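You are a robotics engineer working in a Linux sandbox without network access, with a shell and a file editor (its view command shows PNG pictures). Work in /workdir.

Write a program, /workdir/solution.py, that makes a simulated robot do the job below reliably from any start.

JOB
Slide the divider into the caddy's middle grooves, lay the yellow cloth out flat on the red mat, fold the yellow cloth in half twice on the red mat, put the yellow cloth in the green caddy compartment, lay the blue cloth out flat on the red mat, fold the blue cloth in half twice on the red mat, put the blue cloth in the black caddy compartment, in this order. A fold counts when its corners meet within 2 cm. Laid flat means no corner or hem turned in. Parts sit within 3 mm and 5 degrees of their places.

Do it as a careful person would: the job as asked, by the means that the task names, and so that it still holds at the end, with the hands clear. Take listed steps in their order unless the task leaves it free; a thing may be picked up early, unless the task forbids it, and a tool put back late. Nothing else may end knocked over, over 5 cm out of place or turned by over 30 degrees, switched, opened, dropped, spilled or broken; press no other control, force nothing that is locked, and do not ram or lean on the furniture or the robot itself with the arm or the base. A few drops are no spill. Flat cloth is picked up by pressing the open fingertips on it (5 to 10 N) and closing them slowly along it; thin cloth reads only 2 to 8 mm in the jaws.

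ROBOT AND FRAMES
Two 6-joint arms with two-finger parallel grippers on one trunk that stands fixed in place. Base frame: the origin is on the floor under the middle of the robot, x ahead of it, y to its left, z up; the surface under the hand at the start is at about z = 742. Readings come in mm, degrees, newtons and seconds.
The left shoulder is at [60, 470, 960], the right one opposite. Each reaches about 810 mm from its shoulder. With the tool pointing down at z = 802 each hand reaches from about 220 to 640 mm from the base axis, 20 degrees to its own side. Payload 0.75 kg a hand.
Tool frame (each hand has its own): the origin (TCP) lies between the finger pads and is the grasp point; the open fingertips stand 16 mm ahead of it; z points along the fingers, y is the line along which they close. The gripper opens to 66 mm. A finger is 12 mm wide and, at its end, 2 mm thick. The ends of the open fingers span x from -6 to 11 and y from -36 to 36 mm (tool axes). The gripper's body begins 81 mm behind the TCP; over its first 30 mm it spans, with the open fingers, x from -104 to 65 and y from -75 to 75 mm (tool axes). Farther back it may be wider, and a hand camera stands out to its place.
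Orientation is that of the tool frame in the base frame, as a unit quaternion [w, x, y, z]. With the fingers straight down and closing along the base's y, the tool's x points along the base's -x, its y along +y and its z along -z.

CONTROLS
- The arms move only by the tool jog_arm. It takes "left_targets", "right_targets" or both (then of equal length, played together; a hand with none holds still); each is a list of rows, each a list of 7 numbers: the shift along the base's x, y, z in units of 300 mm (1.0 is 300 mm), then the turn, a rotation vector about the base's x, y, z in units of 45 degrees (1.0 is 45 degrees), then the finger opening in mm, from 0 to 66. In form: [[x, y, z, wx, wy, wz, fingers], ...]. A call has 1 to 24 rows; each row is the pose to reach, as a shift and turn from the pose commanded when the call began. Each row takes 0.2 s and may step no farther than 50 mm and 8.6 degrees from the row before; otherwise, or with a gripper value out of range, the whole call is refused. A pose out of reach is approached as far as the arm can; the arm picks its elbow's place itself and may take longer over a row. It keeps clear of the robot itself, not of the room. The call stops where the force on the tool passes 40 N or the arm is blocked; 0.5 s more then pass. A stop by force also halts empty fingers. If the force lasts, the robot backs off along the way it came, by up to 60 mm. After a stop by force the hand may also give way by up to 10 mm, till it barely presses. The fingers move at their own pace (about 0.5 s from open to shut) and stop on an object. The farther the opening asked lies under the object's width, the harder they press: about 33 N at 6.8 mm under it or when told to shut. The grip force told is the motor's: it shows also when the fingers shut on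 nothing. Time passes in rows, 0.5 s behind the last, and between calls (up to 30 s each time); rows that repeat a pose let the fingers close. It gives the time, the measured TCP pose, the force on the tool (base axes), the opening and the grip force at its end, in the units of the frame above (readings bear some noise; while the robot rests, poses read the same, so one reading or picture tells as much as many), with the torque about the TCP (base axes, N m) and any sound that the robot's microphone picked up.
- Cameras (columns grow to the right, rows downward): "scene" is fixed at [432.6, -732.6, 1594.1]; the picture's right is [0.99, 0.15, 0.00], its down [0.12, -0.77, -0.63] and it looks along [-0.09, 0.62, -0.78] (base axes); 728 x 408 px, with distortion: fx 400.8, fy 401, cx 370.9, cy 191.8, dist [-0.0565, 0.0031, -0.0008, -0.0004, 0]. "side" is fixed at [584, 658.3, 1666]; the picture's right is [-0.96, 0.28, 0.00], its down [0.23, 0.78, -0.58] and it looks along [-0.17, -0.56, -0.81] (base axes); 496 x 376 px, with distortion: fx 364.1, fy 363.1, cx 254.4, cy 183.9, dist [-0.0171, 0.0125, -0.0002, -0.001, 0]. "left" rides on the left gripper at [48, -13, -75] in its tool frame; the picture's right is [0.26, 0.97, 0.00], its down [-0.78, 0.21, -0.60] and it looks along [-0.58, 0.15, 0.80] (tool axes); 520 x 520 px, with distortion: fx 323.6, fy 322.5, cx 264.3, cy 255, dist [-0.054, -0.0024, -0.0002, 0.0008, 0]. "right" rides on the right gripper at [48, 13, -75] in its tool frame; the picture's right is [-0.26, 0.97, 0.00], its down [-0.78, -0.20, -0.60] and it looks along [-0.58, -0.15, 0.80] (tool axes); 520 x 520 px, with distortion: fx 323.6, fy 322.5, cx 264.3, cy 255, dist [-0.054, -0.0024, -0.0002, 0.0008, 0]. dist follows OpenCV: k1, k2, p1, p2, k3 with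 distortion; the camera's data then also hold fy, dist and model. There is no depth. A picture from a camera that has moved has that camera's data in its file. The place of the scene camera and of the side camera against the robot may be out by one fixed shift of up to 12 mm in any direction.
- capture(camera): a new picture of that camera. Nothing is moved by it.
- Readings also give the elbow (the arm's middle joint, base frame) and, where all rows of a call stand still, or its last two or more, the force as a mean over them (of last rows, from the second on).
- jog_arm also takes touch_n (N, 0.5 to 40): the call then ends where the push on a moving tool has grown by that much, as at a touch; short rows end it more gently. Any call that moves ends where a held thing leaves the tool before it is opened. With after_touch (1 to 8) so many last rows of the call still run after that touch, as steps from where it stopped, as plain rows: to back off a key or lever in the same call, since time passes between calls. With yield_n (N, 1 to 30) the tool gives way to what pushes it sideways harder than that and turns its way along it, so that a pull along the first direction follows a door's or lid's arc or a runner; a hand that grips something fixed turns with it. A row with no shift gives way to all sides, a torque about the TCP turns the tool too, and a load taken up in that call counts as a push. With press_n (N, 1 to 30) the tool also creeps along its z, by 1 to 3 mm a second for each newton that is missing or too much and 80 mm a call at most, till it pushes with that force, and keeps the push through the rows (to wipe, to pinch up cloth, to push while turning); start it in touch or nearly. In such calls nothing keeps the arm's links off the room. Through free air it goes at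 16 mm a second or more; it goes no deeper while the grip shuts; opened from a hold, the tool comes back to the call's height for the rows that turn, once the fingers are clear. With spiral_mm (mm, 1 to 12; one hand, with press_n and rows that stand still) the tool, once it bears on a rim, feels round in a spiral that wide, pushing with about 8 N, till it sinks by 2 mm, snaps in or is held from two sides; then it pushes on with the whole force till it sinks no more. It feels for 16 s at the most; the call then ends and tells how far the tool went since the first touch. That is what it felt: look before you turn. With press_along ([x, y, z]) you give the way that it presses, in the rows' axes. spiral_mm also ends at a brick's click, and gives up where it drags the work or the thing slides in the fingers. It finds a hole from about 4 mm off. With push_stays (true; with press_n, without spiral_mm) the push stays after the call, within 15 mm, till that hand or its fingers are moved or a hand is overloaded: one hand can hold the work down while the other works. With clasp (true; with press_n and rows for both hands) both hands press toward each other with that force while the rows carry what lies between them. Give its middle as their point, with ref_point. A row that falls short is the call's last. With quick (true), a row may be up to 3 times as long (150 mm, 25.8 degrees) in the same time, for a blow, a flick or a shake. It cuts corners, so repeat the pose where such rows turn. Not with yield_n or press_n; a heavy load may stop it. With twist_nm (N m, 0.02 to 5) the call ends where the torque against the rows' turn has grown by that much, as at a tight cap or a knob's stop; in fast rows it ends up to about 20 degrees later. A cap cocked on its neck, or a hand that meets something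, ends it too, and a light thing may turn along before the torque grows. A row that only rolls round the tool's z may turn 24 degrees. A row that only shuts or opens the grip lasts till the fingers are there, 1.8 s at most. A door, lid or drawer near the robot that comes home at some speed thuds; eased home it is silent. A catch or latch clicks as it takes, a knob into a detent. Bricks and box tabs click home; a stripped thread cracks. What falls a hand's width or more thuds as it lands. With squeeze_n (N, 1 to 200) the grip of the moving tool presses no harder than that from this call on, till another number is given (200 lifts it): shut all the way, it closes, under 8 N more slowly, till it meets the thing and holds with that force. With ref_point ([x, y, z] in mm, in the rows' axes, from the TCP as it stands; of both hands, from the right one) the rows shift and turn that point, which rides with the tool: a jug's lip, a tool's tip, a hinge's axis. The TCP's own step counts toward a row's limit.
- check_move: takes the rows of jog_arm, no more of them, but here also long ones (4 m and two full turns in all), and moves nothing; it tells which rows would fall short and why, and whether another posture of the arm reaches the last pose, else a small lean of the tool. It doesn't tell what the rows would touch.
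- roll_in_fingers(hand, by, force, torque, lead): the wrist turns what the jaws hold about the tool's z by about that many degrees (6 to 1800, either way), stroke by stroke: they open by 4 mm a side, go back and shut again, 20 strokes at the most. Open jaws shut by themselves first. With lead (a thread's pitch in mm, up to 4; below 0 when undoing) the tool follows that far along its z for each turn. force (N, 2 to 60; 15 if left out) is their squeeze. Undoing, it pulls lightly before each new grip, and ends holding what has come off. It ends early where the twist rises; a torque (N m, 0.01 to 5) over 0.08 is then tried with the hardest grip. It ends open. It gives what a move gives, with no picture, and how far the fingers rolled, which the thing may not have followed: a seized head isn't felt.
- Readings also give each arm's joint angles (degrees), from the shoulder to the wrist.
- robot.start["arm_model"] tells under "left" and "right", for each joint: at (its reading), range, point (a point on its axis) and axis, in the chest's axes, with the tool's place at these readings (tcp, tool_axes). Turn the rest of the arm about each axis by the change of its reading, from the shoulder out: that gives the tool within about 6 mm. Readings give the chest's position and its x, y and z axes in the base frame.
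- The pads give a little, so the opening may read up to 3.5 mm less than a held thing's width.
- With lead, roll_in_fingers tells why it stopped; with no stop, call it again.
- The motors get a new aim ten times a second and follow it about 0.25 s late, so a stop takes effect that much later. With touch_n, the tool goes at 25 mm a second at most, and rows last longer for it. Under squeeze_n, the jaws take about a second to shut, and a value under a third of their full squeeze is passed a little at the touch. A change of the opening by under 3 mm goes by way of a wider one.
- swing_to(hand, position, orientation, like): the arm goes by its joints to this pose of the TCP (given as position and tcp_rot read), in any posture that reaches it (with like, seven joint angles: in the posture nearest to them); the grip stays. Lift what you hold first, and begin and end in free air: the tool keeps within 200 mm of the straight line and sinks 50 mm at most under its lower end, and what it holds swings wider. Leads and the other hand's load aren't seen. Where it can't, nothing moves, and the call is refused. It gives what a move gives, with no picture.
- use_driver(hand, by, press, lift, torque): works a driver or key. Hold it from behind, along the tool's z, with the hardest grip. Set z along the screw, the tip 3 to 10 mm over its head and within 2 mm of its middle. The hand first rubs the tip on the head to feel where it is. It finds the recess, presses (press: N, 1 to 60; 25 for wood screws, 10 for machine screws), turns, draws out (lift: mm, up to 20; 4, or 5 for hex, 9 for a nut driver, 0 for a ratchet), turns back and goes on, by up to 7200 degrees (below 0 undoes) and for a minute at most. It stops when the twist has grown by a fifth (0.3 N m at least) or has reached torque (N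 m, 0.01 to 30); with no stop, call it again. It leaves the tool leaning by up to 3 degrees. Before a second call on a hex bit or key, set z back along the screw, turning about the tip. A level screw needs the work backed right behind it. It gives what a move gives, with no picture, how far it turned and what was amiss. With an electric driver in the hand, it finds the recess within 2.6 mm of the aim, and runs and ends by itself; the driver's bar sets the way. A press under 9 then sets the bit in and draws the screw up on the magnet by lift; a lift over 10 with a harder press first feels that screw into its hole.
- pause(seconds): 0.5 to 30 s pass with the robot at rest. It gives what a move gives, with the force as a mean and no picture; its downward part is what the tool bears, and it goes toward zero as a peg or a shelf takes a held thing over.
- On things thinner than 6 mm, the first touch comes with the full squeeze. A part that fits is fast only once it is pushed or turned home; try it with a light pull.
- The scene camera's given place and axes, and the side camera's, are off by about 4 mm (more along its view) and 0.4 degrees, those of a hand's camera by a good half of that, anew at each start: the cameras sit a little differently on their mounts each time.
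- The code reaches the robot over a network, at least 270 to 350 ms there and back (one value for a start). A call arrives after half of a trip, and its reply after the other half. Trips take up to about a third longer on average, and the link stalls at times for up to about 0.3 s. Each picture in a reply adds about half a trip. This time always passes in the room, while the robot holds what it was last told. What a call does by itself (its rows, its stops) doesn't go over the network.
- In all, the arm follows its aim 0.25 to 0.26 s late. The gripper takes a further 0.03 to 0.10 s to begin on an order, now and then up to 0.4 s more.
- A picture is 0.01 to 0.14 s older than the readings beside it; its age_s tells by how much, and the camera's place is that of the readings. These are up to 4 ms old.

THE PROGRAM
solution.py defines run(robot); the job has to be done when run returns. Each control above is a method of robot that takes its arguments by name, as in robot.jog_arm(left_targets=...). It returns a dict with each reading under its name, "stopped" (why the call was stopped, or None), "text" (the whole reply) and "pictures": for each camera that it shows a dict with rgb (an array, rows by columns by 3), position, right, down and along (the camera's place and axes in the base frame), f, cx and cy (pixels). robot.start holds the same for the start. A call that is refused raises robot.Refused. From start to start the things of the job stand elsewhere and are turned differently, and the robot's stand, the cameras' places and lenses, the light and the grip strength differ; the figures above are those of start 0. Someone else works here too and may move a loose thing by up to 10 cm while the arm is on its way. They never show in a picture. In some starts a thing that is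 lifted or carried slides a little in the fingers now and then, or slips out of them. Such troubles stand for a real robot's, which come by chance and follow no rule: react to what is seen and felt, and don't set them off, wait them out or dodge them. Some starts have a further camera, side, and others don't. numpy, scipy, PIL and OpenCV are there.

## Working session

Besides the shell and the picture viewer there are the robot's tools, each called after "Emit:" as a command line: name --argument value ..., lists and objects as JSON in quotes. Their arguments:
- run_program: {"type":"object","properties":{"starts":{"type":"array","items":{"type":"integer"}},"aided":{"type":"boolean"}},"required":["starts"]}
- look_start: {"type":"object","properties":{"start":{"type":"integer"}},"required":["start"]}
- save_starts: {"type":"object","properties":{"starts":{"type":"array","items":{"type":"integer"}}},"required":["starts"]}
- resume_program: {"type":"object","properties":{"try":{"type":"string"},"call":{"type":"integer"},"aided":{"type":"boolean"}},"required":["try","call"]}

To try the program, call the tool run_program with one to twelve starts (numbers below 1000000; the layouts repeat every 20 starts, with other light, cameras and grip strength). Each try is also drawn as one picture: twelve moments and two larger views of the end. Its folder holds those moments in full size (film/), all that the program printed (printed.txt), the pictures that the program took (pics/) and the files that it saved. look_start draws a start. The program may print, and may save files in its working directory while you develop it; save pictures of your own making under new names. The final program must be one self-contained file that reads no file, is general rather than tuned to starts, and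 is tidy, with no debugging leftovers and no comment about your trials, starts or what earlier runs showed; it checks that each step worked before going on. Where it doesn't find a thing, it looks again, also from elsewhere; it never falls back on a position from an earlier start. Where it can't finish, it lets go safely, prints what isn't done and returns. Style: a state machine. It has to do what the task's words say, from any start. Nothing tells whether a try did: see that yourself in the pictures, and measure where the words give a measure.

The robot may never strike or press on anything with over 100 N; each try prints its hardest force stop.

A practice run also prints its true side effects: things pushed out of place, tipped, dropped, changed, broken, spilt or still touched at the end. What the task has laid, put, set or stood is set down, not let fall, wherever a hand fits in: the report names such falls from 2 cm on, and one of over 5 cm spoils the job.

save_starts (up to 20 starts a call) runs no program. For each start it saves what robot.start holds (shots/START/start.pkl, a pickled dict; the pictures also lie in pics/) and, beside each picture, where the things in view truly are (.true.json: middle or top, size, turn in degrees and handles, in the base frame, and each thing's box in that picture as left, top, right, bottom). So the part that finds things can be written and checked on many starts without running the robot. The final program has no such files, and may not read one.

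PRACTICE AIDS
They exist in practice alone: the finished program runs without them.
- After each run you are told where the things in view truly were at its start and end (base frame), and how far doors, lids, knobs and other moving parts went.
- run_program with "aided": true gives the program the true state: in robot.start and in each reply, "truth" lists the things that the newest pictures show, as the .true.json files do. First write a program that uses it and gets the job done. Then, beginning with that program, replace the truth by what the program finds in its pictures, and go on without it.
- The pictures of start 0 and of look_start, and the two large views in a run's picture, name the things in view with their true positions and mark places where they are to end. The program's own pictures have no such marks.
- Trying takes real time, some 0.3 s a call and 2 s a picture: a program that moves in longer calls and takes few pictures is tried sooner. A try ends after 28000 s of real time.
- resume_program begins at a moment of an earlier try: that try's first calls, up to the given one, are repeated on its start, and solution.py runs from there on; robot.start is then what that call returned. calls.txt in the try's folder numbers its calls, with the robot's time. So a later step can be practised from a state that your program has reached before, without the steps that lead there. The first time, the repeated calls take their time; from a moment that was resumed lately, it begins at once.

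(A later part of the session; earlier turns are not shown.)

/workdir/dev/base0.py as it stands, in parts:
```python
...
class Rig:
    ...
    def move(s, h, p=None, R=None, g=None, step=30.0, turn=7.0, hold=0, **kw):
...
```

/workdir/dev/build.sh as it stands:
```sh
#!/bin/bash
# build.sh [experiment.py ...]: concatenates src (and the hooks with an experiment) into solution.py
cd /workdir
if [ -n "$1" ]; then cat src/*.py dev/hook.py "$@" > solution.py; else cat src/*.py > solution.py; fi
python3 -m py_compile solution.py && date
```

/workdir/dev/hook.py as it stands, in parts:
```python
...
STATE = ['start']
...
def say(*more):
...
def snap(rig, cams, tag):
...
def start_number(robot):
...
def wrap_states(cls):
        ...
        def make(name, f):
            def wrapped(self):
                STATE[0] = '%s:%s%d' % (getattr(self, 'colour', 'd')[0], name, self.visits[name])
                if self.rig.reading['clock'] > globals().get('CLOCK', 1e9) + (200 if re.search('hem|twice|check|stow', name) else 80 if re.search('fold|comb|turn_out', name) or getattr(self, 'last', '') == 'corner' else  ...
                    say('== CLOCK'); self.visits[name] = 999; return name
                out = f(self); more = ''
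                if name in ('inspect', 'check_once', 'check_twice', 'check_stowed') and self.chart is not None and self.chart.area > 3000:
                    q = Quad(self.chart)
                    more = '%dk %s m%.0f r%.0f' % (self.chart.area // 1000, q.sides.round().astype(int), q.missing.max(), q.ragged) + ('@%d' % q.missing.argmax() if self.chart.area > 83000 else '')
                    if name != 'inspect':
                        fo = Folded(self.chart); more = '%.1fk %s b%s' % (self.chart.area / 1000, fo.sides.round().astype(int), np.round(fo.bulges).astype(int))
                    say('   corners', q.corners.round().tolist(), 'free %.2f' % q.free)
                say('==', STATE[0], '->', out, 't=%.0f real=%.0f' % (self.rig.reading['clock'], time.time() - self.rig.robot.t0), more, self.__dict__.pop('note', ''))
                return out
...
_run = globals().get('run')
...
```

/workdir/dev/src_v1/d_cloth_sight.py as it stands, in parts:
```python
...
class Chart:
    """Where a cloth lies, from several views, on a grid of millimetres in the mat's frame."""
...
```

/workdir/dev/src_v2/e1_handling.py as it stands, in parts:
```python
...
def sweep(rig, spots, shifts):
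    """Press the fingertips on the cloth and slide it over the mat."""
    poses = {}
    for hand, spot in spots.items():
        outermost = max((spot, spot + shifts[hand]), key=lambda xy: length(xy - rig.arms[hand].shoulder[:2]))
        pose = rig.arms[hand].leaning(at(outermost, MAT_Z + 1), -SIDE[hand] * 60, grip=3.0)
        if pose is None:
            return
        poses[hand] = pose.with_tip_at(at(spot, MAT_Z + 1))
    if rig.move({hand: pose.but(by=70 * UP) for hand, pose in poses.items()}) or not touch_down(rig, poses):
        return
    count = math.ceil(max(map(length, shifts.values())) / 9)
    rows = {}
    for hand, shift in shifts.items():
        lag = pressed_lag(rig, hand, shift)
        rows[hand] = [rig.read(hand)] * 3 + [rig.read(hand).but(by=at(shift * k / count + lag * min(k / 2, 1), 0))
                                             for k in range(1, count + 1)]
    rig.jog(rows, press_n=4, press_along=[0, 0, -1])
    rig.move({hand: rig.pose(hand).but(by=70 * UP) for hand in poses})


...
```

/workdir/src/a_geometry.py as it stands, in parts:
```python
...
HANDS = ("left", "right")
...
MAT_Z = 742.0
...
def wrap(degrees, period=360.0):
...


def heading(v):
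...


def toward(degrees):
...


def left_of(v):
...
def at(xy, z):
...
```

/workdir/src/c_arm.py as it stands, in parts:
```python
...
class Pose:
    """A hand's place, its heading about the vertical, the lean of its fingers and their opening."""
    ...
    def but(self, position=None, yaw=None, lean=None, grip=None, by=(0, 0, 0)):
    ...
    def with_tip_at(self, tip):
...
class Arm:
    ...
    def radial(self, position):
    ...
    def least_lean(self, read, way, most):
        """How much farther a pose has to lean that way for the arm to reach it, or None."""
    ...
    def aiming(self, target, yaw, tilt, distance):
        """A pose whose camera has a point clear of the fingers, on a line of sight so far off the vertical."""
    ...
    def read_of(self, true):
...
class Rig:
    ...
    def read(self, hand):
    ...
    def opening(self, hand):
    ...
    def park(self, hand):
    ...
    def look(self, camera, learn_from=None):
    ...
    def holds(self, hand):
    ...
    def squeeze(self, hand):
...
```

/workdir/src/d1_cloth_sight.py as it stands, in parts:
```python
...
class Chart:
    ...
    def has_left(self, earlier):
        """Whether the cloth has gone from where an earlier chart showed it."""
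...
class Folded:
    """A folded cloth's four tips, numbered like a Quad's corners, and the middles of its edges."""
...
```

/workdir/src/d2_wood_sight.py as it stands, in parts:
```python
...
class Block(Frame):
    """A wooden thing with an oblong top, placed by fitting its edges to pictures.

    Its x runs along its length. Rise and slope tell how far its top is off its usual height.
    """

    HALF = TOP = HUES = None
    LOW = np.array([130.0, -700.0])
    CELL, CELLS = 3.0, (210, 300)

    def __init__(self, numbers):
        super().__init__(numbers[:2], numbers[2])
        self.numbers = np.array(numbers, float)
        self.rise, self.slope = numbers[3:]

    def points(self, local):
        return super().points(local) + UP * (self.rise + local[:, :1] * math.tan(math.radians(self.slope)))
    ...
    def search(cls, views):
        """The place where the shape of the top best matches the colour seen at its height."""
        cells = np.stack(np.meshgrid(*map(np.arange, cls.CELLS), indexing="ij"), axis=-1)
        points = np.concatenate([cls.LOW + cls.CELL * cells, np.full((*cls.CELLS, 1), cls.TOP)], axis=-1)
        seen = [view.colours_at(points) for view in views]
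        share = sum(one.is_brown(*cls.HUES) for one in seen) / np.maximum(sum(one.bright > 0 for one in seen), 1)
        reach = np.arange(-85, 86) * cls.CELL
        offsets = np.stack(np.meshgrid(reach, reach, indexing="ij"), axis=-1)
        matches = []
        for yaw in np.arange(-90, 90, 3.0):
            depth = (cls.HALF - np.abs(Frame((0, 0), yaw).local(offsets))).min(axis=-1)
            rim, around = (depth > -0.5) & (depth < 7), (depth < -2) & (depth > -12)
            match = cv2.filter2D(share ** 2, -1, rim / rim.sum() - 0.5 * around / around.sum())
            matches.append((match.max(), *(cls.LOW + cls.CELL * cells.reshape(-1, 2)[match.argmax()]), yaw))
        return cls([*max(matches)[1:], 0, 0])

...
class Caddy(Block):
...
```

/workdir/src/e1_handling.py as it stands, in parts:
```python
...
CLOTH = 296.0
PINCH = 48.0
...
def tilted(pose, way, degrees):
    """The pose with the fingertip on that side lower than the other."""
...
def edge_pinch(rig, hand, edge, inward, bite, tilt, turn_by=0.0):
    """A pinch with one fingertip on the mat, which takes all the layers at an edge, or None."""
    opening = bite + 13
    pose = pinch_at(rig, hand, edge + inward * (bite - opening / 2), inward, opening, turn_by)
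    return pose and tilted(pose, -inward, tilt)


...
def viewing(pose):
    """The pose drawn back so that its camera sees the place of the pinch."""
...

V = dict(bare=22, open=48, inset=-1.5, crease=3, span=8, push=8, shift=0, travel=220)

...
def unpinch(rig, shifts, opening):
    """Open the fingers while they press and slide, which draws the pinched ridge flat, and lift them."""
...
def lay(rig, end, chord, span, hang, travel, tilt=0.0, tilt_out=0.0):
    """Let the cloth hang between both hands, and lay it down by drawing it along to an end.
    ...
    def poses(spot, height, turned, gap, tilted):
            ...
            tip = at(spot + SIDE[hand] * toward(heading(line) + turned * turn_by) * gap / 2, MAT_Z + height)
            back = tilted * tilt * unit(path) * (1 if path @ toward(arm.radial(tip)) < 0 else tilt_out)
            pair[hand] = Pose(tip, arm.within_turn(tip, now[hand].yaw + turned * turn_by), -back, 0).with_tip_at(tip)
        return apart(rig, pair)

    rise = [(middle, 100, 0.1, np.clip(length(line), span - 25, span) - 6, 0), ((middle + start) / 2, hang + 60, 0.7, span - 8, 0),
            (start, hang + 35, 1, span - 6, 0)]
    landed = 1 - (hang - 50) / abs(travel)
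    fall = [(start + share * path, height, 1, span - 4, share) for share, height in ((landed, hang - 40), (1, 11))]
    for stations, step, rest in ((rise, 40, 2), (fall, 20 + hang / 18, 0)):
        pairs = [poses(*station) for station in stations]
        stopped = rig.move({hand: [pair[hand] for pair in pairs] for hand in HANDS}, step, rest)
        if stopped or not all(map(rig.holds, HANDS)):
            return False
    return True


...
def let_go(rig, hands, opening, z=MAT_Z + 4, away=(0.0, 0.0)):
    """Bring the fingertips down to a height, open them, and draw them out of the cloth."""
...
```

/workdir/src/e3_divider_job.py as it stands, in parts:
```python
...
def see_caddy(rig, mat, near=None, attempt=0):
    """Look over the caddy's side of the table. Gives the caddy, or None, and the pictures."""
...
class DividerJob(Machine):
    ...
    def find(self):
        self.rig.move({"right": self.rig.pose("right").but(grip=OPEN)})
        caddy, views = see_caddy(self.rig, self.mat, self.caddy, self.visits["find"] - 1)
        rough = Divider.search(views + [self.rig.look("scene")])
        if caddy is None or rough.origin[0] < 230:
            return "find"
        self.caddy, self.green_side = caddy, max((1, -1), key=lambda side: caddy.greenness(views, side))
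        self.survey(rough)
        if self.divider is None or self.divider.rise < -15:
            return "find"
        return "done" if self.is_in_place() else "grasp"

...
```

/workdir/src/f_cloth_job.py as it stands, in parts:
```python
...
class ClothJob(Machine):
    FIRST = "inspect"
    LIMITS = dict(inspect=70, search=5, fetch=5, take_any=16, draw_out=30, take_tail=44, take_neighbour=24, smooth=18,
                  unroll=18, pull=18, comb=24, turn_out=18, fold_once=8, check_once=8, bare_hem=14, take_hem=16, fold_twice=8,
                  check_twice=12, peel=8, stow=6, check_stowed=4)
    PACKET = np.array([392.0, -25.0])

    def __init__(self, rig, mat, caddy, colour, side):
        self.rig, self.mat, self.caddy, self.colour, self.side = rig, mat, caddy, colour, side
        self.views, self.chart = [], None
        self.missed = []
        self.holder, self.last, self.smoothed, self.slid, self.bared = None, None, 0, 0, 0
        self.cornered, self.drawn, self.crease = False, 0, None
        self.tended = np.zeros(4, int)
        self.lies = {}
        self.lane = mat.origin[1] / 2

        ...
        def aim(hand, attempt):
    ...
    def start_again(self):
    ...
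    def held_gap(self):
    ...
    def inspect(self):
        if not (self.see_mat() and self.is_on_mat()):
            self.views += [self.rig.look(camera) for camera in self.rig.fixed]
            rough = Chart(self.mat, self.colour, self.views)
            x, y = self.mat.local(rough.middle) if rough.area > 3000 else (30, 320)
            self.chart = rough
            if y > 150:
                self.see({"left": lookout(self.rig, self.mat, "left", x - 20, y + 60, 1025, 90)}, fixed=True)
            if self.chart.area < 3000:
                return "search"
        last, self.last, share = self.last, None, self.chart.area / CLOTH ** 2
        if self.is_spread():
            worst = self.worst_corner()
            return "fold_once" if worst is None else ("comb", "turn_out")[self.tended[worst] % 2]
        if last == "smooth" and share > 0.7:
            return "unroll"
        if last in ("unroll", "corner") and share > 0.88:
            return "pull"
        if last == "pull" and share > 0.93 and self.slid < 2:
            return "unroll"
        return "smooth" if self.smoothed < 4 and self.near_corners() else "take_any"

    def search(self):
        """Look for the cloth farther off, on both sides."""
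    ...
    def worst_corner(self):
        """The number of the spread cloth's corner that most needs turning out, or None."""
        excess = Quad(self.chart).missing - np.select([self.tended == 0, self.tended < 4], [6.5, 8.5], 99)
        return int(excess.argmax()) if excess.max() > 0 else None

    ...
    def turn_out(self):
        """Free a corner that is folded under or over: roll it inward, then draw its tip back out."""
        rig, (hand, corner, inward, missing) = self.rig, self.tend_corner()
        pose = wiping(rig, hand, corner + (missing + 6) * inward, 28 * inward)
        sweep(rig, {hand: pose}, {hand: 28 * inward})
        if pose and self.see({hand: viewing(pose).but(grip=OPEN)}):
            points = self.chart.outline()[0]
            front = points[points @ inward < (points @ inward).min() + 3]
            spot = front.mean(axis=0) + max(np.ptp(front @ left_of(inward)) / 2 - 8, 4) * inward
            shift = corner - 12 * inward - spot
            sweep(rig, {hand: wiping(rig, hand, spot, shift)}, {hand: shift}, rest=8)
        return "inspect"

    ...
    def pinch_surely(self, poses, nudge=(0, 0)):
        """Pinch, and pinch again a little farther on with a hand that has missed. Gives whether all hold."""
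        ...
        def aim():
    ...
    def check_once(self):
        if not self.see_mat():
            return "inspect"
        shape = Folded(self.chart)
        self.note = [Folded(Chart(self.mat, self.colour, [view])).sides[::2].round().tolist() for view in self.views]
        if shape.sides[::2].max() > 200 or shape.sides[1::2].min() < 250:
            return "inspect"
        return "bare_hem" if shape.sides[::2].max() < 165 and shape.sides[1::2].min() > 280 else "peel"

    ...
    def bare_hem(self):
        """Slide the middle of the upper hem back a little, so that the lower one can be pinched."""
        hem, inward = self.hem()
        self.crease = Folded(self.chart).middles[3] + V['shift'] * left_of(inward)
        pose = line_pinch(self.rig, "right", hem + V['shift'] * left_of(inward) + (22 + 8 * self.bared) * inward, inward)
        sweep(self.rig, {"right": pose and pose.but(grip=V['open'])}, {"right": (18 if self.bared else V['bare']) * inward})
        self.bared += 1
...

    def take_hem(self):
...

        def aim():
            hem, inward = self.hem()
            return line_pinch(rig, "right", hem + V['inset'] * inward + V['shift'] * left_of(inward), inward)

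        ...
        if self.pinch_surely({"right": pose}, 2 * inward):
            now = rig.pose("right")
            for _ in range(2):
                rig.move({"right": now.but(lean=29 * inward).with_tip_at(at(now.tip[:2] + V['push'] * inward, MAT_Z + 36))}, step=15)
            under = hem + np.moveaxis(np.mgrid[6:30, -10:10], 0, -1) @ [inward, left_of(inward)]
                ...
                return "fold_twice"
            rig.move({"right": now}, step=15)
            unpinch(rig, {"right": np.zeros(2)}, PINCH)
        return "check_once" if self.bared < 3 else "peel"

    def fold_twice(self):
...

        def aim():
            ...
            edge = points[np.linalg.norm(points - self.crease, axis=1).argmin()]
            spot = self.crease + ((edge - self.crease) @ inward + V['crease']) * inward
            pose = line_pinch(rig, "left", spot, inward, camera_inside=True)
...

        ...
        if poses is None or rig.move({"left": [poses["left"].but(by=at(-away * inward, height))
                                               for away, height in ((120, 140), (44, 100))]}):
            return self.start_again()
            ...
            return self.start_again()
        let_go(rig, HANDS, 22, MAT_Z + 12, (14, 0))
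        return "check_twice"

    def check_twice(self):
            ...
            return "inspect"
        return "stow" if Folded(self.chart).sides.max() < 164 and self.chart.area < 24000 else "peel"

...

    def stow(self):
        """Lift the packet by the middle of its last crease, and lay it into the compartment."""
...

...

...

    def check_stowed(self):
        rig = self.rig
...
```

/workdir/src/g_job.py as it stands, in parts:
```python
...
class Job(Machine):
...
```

View /workdir/pics/o.png

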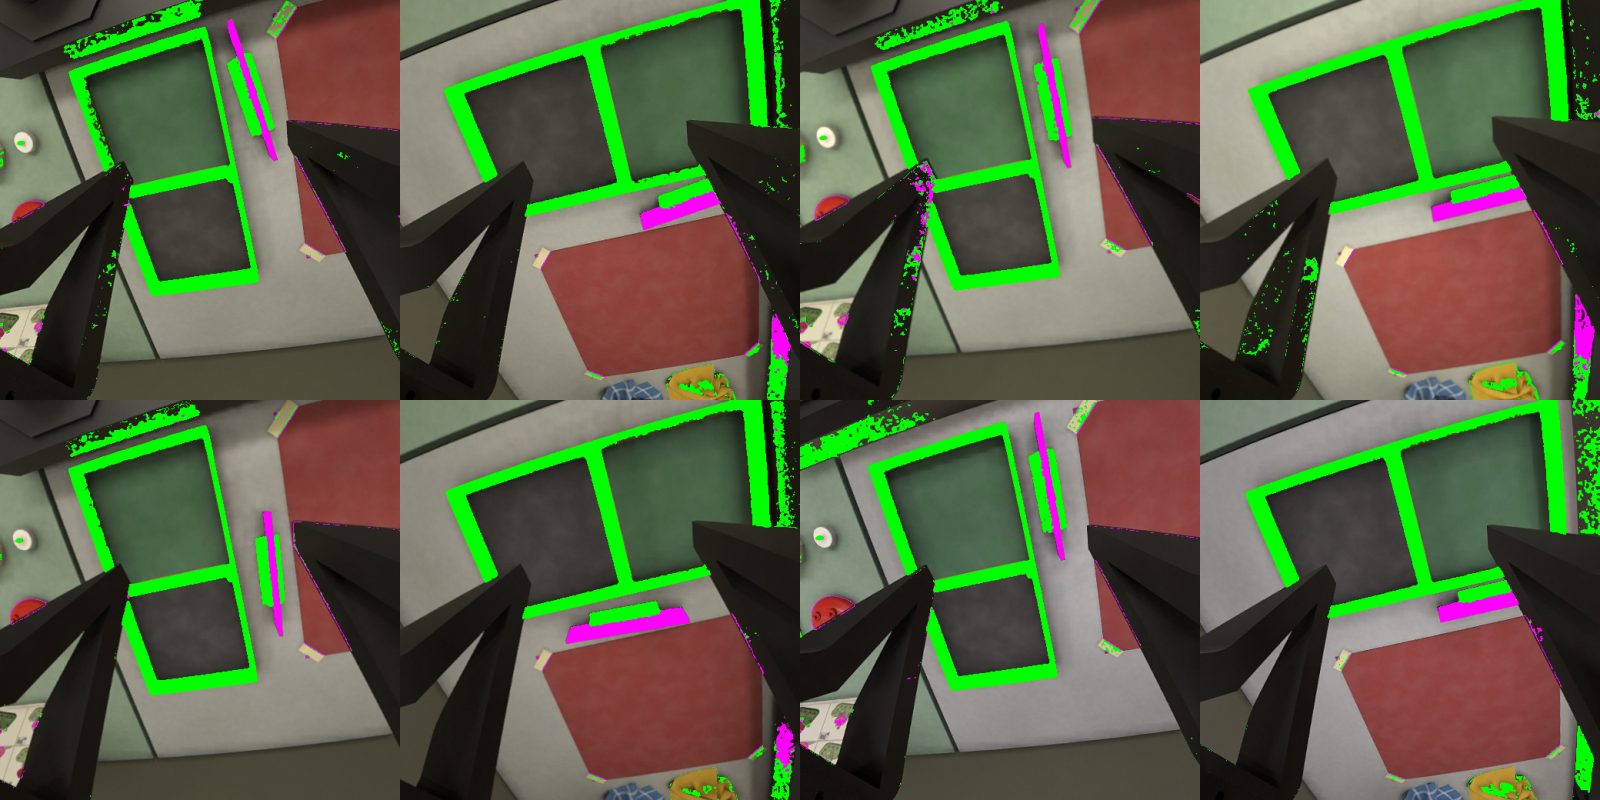

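```bash
cd /workdir; cp -r src dev/src_v9; python3 - <<'E'
import re
def sub(f, a, b):
    s=open(f).read(); assert s.count(a)==1,(f,a,s.count(a)); open(f,'w').write(s.replace(a,b))
sub('src/d2_wood_sight.py','''around / around.sum())
''','''around / around.sum())
            match *= points[..., 0] > cls.NEAREST
''')
sub('src/d2_wood_sight.py','''    LOW = np.array([130.0, -700.0])
''','''    LOW, NEAREST = np.array([130.0, -700.0]), 235.0
''')
sub('src/e3_divider_job.py','if caddy is None or rough.origin[0] < 230:','if caddy is None:')
f='src/e1_handling.py'
sub(f,'''    return pose and tilted(pose, -inward, tilt)
''','''    if pose is None:
        return None
    arm, pose = rig.arms[hand], tilted(pose, -inward, tilt)
    way = left_of(inward) * np.sign(left_of(inward) @ toward(arm.radial(edge)))
    return pose.but(lean=pose.lean + (arm.least_lean(arm.read_of(pose), way, 20) or 0) * way).with_tip_at(pose.tip)
''')
sub(f,'(1, 11))]','(1, 7 + hang / 30))]')
sub(f,'V = dict(bare=22, open=48, inset=-1.5, crease=3, span=8, push=8, shift=0, travel=220)','V = dict(bite=36, tilt=5, press=7, keep=0, shift=0)')
f='src/f_cloth_job.py'
sub(f,'PACKET = np.array([392.0, -25.0])','''PACKET = np.array([392.0, -42.0])
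    CORNER_CARE = ("comb", "comb", "turn_out", "comb", "turn_out", "comb", "turn_out", "comb")''')
sub(f,'("comb", "turn_out")[self.tended[worst] % 2]','self.CORNER_CARE[self.tended[worst]]')
sub(f,'self.tended < 4], [6.5, 8.5], 99)','self.tended < len(self.CORNER_CARE)], [6.5, 8.5], 99)')
sub(f,'check_twice=12, peel=8, stow=6,','check_twice=24, peel=8, take_packet=18, stow=6,')
sub(f,"grip=V['open'])}, {\"right\": (18 if self.bared else V['bare']) * inward})","grip=PINCH)}, {\"right\": (18 if self.bared else 22) * inward})")
sub(f,"hem + V['inset'] * inward","hem - 1.5 * inward")
sub(f,"V['push'] * inward","8 * inward")
sub(f,"V['crease']","6")
sub(f,'''            now = rig.pose("right")
            for _ in range(2):''','''            now = self.hem_pinch = rig.pose("right")
            for _ in range(2):''')
sub(f,'''            rig.move({"right": now}, step=15)
            unpinch(rig, {"right": np.zeros(2)}, PINCH)
        return "check_once" if self.bared < 3 else "peel"
''','''        return self.put_hem_back()

    def put_hem_back(self):
        if self.rig.arms["right"].grip == 0:
            self.rig.move({"right": self.hem_pinch}, step=15)
            unpinch(self.rig, {"right": np.zeros(2)}, PINCH)
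        return "check_once" if self.bared < 3 else "peel"
''')
sub(f,'self.cornered, self.drawn, self.crease = False, 0, None','self.cornered, self.drawn, self.crease, self.hem_pinch = False, 0, None, None')
s=open(f).read()
a=s.index('''                                               for away, height in ((120, 140), (44, 100))]}):''')
b=s.index('''        let_go(rig, HANDS, 22, MAT_Z + 12, (14, 0))''')
s=s[:a]+'''                                               for away, height in ((120, 140), (34, 100))]}):
            return self.put_hem_back()
        self.chart = Chart(self.mat, self.colour, [rig.look("left", self.mat)])
        if not self.pinch_surely(self.chart.area > 300 and aim() or poses, 3 * inward):
            return self.put_hem_back()
        self.two_layers = rig.opening("right")
        if not lay(rig, self.PACKET + [74, 0], 90, np.clip(self.held_gap() + 20, 148, 160), 124, -220, 10, 1):
            return self.start_again()
'''+s[b:]
a=s.index('    def stow(self):'); b=s.index('    def check_stowed(self):')
s=s[:a]+'''    def take_packet(self):
        """Pinch all four layers at the middle of the last crease."""
        rig, shape = self.rig, Folded(self.chart)
        rig.park("left")
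        if not V.get('skip'): self.caddy = see_caddy(rig, self.mat, self.caddy)[0] or self.caddy
        edge, inward = shape.middles[2], shape.inwards[2]
        pose = edge_pinch(rig, "right", edge, inward, V['bite'], V['tilt'], wrap(90 - heading(inward)))
        if pose is None or rig.move({"right": viewing(pose)}):
            return "peel"
        if Chart(self.mat, self.colour, [rig.look("right", self.mat)]).has_left(self.chart):
            return "check_twice"
        self.lies["right"] = heading(inward) - pose.yaw
        if pinch(rig, {"right": pose}, {"right": inward * (pose.grip / 2 + 4)}, V['press']):
            self.note = V['bite'], V['tilt'], V['press'], V['keep'], rig.opening("right"), self.two_layers
            if rig.opening("right") > 1.45 + self.two_layers / 2:
                return "stow"
        let_go(rig, ["right"], PINCH, MAT_Z + 8, -20 * inward)
        return "check_twice"

    def stow(self):
        """Let the packet hang, and lay it into the compartment over the near wall."""
        rig, now, way = self.rig, self.rig.pose("right"), toward(-90 + wrap(self.caddy.yaw, 180))
        inward = toward(now.yaw + self.lies["right"])
        turn_by = wrap(heading(way) - heading(-inward))
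        roll = V['keep'] * (now.lean @ left_of(inward))

        def station(along, height, tilt=0):
            tip = at(self.compartment + along * way, Caddy.FLOOR + height)
            return Pose(tip, now.yaw + turn_by, -tilt * way - roll * left_of(way), 0).with_tip_at(tip)

        rise = [now.but(lean=roll * left_of(inward)).with_tip_at(now.tip + at(inward * shift, height)) for shift, height in ((25, 90), (50, 190))]
        stopped = rig.move({"right": rise + [station(-120, 190)]}, step=34) or rig.move({"right": station(-120, 175)}, rest=2)
        if rig.holds("right") and not stopped:
            rig.move({"right": [station(-120, 145), station(-65, 122), station(0, 60, 10), station(40, 24, 20),
                                station(56, 14, 20)]}, step=22)
        let_go(rig, ["right"], 26, Caddy.FLOOR + 12 if rig.holds("right") else np.inf, 8 * way)
        return "check_stowed"

'''+s[b:]
s=s.replace('''return "stow" if Folded(self.chart).sides.max() < 164 and self.chart.area < 24000 else "peel"''','''return "take_packet" if Folded(self.chart).sides.max() < 162 and self.chart.area < 24000 else "peel"''')
s=s.replace('''return "bare_hem" if shape.sides[::2].max() < 165 and shape.sides[1::2].min() > 280 else "peel"''','''met = shape.sides[::2].max() < 160 and 280 < shape.sides[1] < CLOTH + 15 and self.chart.area < 46800
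        return "bare_hem" if met else "peel"''')
s=s.replace("self.lies = {}","self.lies, self.two_layers = {}, 0.0")
open(f,'w').write(s)
E
cat > dev/e24.py <<'E'
def closeups(job, spot, z, views, tag):
    rig = job.rig
    for yaw, tilt, dist in views:
        if not rig.move({'right': rig.arms['right'].aiming(at(spot, z), yaw, tilt, dist)}):
            snap(rig, ['right'], 'closeup %s %.0f %.0f %.0f' % (tag, spot[0], spot[1], z))
_check = ClothJob.check_twice
N = [0]
def check_twice(self):
    out = _check(self)
    if self.chart.area > 3000: closeups(self, Folded(self.chart).tips[1], 747, [(45, 40, 165)], 'twice')
    k = K // 2 + N[0]
    V.update(dict(zip(('bite', 'tilt', 'press'), [(36, 5, 7), (36, 2.5, 5), (27, 4, 3)][k % 3])), keep=(K // 2) % 2, skip=N[0] < 2 or K % 2)
    if N[0] >= 3 and K % 2: return 'peel'
    if out == 'peel' and N[0] and self.chart.area < 25000 and Folded(self.chart).sides.max() < 175: return 'take_packet'
    return out
ClothJob.check_twice = check_twice
_stow = ClothJob.stow
def stow(self):
    N[0] += 1
    if not V['skip']: return _stow(self)
    STATE[0] = '%s:relay%d' % (self.colour[0], N[0])
    rig = self.rig; now = rig.pose('right'); inward = toward(now.yaw + self.lies['right']); roll = V['keep'] * (now.lean @ left_of(inward))
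    def st(x, h, tilt=0):
        tip = at(self.PACKET + [x, 0], MAT_Z + h); return Pose(tip, 180 - self.lies['right'], (-tilt, -roll), 0).with_tip_at(tip)
    rig.move({'right': [st(40, 90), st(0, 190), st(-135, 175)]}, step=34, rest=3)
    rig.move({'right': [st(-135, 145), st(0, 70, 5), st(50, 24, 10), st(66, 14, 10)]}, step=22)
    let_go(rig, ['right'], 26, MAT_Z + 12, (8, 0))
    return 'check_twice'
ClothJob.stow = stow
_stowed = ClothJob.check_stowed
def check_stowed(self):
    out = _stowed(self)
    if self.chart.area > 3000: closeups(self, Folded(self.chart).tips[0], 752, [(-30, 5, 200)], 'stowed')
    return 'done' if out == 'fetch' else out
ClothJob.check_stowed = check_stowed
_fold = ClothJob.fold_once
def fold_once(self):
    V.update(shift=[0, 3][K // 3 % 2])
    if self.visits['peel']: return 'done'
    return _fold(self)
ClothJob.fold_once = fold_once
_pinch = pinch
def pinch(rig, poses, shifts=None, press=7):
    out = _pinch(rig, poses, shifts, press)
    say('PINCH', STATE[0], out, [(h, rig.opening(h), rig.squeeze(h), (rig.pose(h).tip - poses[h].tip).round(1).tolist()) for h in poses])
    if re.search('twice|packet', STATE[0]): snap(rig, list(poses), 'shut')
    return out
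def experiment(robot):
    global CLOCK, K; CLOCK = 690; K = start_number(robot) % 12
    Job.STEPS = {k: Job.STEPS[k] for k in ('set_divider', 'stow_blue' if K >= 6 else 'stow_yellow')}
    _run(robot)
ClothJob.LIMITS['peel'] = 1
E
sed -i "s/(200 if re.search('hem|twice|check|stow', name)/(120 if re.search('hem|twice|check|stow|packet', name)/" dev/hook.py
dev/build.sh dev/e24.py; cat dev/fake_states.py | head -60
```

```text
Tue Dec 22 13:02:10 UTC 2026
import sys; sys.path.insert(0,'/workdir/dev')
import fake, os
for i in map(int, sys.argv[1:]):
    d='/tmp/fake_start%d'%i; os.makedirs(d,exist_ok=True); os.chdir(d)
    if os.path.exists('trace.txt'): os.remove('trace.txt')
    g={'__name__':'solution'}; exec(compile(open('/workdir/solution.py').read(),'/workdir/solution.py','exec'),g)
    np=g['np']; cv2=g['cv2']
    R=lambda x0,x1,y0,y1:[(x0,y0),(x1,y0),(x1,y1),(x0,y1)]
    once=R(-130,166,-40,108) if i%3 else R(-110,38,-148,148)
    once=R(-122,174,-68,80)
    shapes={'inspect1':R(-150,-20,250,380),'take_any1':R(-150,-20,250,380),'take_tail1':[(220,130),(-60,0),(-80,-80),(-70,-105),(10,-130)],'take_tail2':[(220,130),(-40,0),(-50,-100),(50,-110)],'take_tail3':[(220,-130),(-60,0),(-90,100),(10,130)][::-1],'take_neighbour1':[(-120,-160),(90,40),(-120,240)],
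      'inspect2':R(-70,200,-145,145),'smooth1':R(-70,200,-145,145),'inspect3':R(-124,140,-148,148),'inspect4':R(-100,176,-148,148),'inspect5':[(-124,-148),(172,-148),(172,133),(157,148),(-124,148)],'inspect6':[(-124,-148),(172,-148),(172,133),(157,148),(-124,148)],'turn_out1':[(-124,-148),(172,-148),(172,120),(144,148),(-124,148)],'inspect8':R(-124,172,-148,148),'fold_once1':R(-124,172,-148,148),'check_once1':once,'bare_hem1':once,'take_hem1':once,'fold_twice1':once,'check_twice1':R(-98,50,-99,49),'peel1':R(-98,50,-99,49),'stow1':R(-98,50,-99,49),'check_twice2':R(-98,50,-99,49),'inspect7':R(-124,172,-148,148),'fold_once2':R(-124,172,-148,148),'check_once2':once,'bare_hem2':once,'take_hem2':once,'fold_twice2':once,'check_stowed1':R(-190,-10,-495,-305),'fetch1':R(-190,-10,-495,-305)}
    def init(c, mat, colour, views, z=0):
        c.mat = mat; m = np.zeros(c.HIGH - c.LOW, np.uint8); p=np.array(shapes.get(g['STATE'][0][2:],R(0,10,0,10)))+[400,0]-mat.origin-c.LOW
        cv2.fillPoly(m,[p[:,::-1].round().astype(np.int32)],1); c.mask=m>0; c.bare = ~c.mask; c.area = c.mask.sum(); c.middle=mat.world(np.argwhere(c.mask).mean(axis=0) + c.LOW)
    g['Chart'].__init__=init
    cov=g['Chart'].covers; g['Chart'].covers=lambda c,xy: cov(c,xy)&('take_hem' not in g['STATE'][0])
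    g['Colours'].is_shaded_mat=lambda c: c.bright>-1
    def work(j): j.caddy=g['Caddy']([*j.mat.world([5,-405]),0,0,0]); j.green_side=-1; return True
    g['DividerJob'].work=work; g['ClothJob'].LIMITS['search']=1
    g['run'](fake.Fake(i)); print(); os.system('cut -c1-250 trace.txt | grep -E "%s"' % os.environ.get('G','==|Error'))
```

```bash
cd /workdir/dev; python3 - <<'E'
s=open('fake_states.py').read()
s=s.replace("shapes.get(g['STATE'][0][2:],R(0,10,0,10))","shapes.get(g['STATE'][0][2:],R(-82,66,-116,32) if re.search('check_twice|packet|peel',g['STATE'][0]) else R(0,10,0,10))").replace("import fake, os","import fake, os, re").replace("R(-98,50,-99,49)","R(-82,66,-116,32)")
s=s.replace("    g['run'](","    op=g['Rig'].opening; g['Rig'].opening=lambda r,h: op(r,h)+('packet' in g['STATE'][0])\n    g['run'](")
open('fake_states.py','w').write(s)
E
G="==|Error|Trace|File|packet1|relay1|stow[0-9]|fold_twice1 lay" python3 fake_states.py 2 | tail -62 | cut -c1-215; python3 fake_states.py 7 | tail -14 | cut -c1-150
```

```text
== d:find_mat1 -> set_divider t=11 real=1  
== d:set_divider1 -> stow_yellow t=11 real=1  
== y:inspect1 -> take_any t=16 real=1 17k [131 131 131 131] m1 r1 
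== y:take_any1 -> draw_out t=28 real=1  ([-9.0, 249.0], 0.3)
== y:draw_out1 -> take_tail t=45 real=1  
== y:take_tail1 -> take_neighbour t=70 real=2  (2.6, -0.1, 372)
== y:take_neighbour1 -> inspect t=98 real=2  
== y:inspect2 -> smooth t=100 real=2 78k [291 271 291 271] m1 r1 
== y:smooth1 -> inspect t=120 real=2  
== y:inspect3 -> unroll t=122 real=2 78k [297 265 297 265] m1 r1 
== y:unroll1 -> inspect t=134 real=2  
== y:inspect4 -> pull t=137 real=3 82k [297 277 297 277] m1 r1 
== y:pull1 -> inspect t=147 real=3  
== y:inspect5 -> comb t=149 real=3 88k [297 297 297 297] m11 r8@3 
== y:comb1 -> inspect t=163 real=3  (3, [1.0, 1.0, 1.0, 11.0])
== y:inspect6 -> comb t=167 real=3 88k [297 297 297 297] m11 r8@3 
== y:comb2 -> inspect t=181 real=3  (3, [1.0, 1.0, 1.0, 11.0])
== y:inspect7 -> fold_once t=184 real=3 88k [297 297 297 297] m1 r1@0 
== y:fold_once1 -> check_once t=208 real=3  
== y:check_once1 -> bare_hem t=212 real=4 44.3k [148 295 147 295] b[1 1 1 1] [[148.0, 147.0], [148.0, 147.0]]
== y:bare_hem1 -> take_hem t=222 real=4  
== y:take_hem1 -> fold_twice t=235 real=4  [np.float64(0.0), np.float64(0.0), np.int64(399), 1.3]
#153 y:fold_twice1 lay t=255.4 n13   | l tip[245.9  35.  900.9] aim[245.9  35.  900.9] yaw90 lean[ -0. -14.] F[-0.  0. -1.] o1.3 g30 | r tip[ 246. -119.  901.] aim[ 246. -119.  901.] yaw90 lean[ 0. 14.] F[ 0.  0. -1
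#154 y:fold_twice1 lay t=258.4 n11   | l tip[465.9  36.  753.1] aim[465.9  36.  753.1] yaw90 lean[-10. -14.] F[-0.  0. -1.] o1.3 g30 | r tip[ 466.  -120.   753.1] aim[ 466.  -120.   753.1] yaw90 lean[-10.  14.] F[ 0
== y:fold_twice1 -> check_twice t=260 real=4  
== y:check_twice1 -> take_packet t=268 real=4 22.2k [148 147 147 147] b[1 1 1 1] 
#162 y:take_packet1 park t=273.1 n9   | l tip[ 348.5  401.5 1034.1] aim[ 348.5  401.5 1034.1] yaw-45 lean[0. 0.] F[-0.  0. -1.] o66.0 g30
#163 y:take_packet1  t=275.7 n9   | r tip[459.9 -65.9 857.9] aim[459.9 -65.9 857.9] yaw90 lean[-3. -0.] F[ 0.  0. -1.] o49.0 g30
#165 y:take_packet1 pinch.pinch.touch_down t=277.4 n4   | r tip[470.9 -40.2 781. ] aim[470.9 -40.2 781. ] yaw90 lean[-0.  2.] F[ 0.  0. -1.] o49.0 g30
#166 y:take_packet1 pinch.pinch.touch_down t=278.8 n3   | r tip[462.8 -40.5 762. ] aim[462.8 -40.5 762. ] yaw90 lean[-2.  1.] F[ 0.  0. -1.] o49.0 g30
#167 y:take_packet1 pinch.pinch.touch_down t=280.3 n3   | r tip[454.8 -40.9 743. ] aim[454.8 -40.9 743. ] yaw90 lean[-3. -0.] F[ 0.  0. -1.] o49.0 g30
#168 y:take_packet1 pinch.pinch t=283.9 n14   | r tip[416.  -31.3 743. ] aim[416.  -31.3 743. ] yaw90 lean[-2. -0.] F[ 0.  0. -1.] o1.3 g30
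PINCH y:take_packet1 True [('right', 2.3, 30.0, [-38.8, 9.6, 0.0])]
== y:take_packet1 -> stow t=284 real=4  (36, 2.5, 5, 1, 2.3, 1.3)
#170 y:relay1  t=287.6 n14   | r tip[257. -42. 917.] aim[257. -42. 917.] yaw90 lean[-0.  0.] F[ 0.  0. -1.] o1.3 g30
#171 y:relay1  t=291.4 n15   | r tip[458. -42. 756.] aim[458. -42. 756.] yaw90 lean[-7.  4.] F[ 0.  0. -1.] o1.3 g30
#172 y:relay1 let_go t=293.5 n6   | r tip[471.1 -44.8 828.6] aim[471.1 -44.8 828.6] yaw90 lean[-4.  6.] F[ 0.  0. -1.] o26.0 g30
== y:check_twice2 -> take_packet t=296 real=5 22.2k [148 147 147 147] b[1 1 1 1] 
== y:take_packet2 -> stow t=312 real=5  (27, 4, 3, 1, 2.3, 1.3)
== y:check_twice3 -> take_packet t=324 real=5 22.2k [148 147 147 147] b[1 1 1 1] 
== y:take_packet3 -> stow t=347 real=5  (36, 5, 7, 1, 2.3, 1.3)
#206 y:stow3 stow t=352.0 n20   | r tip[ 295.4 -292.6  937. ] aim[ 295.4 -292.6  937. ] yaw1 lean[1. 0.] F[ 0.  0. -1.] o1.3 g30
#207 y:stow3 stow t=353.4 n3   | r tip[ 295.4 -292.6  922. ] aim[ 295.4 -292.6  922. ] yaw1 lean[1. 0.] F[ 0.  0. -1.] o1.3 g30
#208 y:stow3 stow t=357.1 n14   | r tip[ 297.2 -468.6  761. ] aim[ 297.2 -468.6  761. ] yaw1 lean[ 1. 20.] F[ 0.  0. -1.] o1.3 g30
#209 y:stow3 stow.let_go t=359.1 n6   | r tip[ 296.6 -492.   831.3] aim[ 296.6 -492.   831.3] yaw1 lean[ 1. 20.] F[ 0.  0. -1.] o26.0 g30
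== y:stow3 -> check_stowed t=359 real=6  
== y:check_stowed1 -> fetch t=364 real=6 34.6k [190 179 189 179] b[1 1 1 1] 
== y:check_stowed1 -> done t=369 real=6  
The job is done.

== b:take_packet2 -> stow t=313 real=5  (36, 2.5, 5, 1, 2.3, 1.3)
== b:check_twice3 -> take_packet t=325 real=5 22.2k [148 147 147 147] b[1 1 1 1] 
== b:take_packet3 -> stow t=341 real=5  (27, 4, 3, 1, 2.3, 1.3)
== b:check_twice4 -> take_packet t=353 real=5 22.2k [148 147 147 147] b[1 1 1 1] 
== b:peel1 -> draw_out t=370 real=5  
== b:draw_out2 -> take_tail t=390 real=6  
== b:take_tail2 -> draw_out t=393 real=6  (0.3, 1.1, 292)
== b:draw_out3 -> take_tail t=411 real=6  
== b:take_tail3 -> take_neighbour t=438 real=6  (0.3, -0.1, 386)
== b:take_neighbour2 -> inspect t=442 real=6  
== b:inspect8 -> fold_once t=445 real=6 88k [297 297 297 297] m1 r1@0 
== b:inspect8 -> done t=445 real=6  
The job is done.
```

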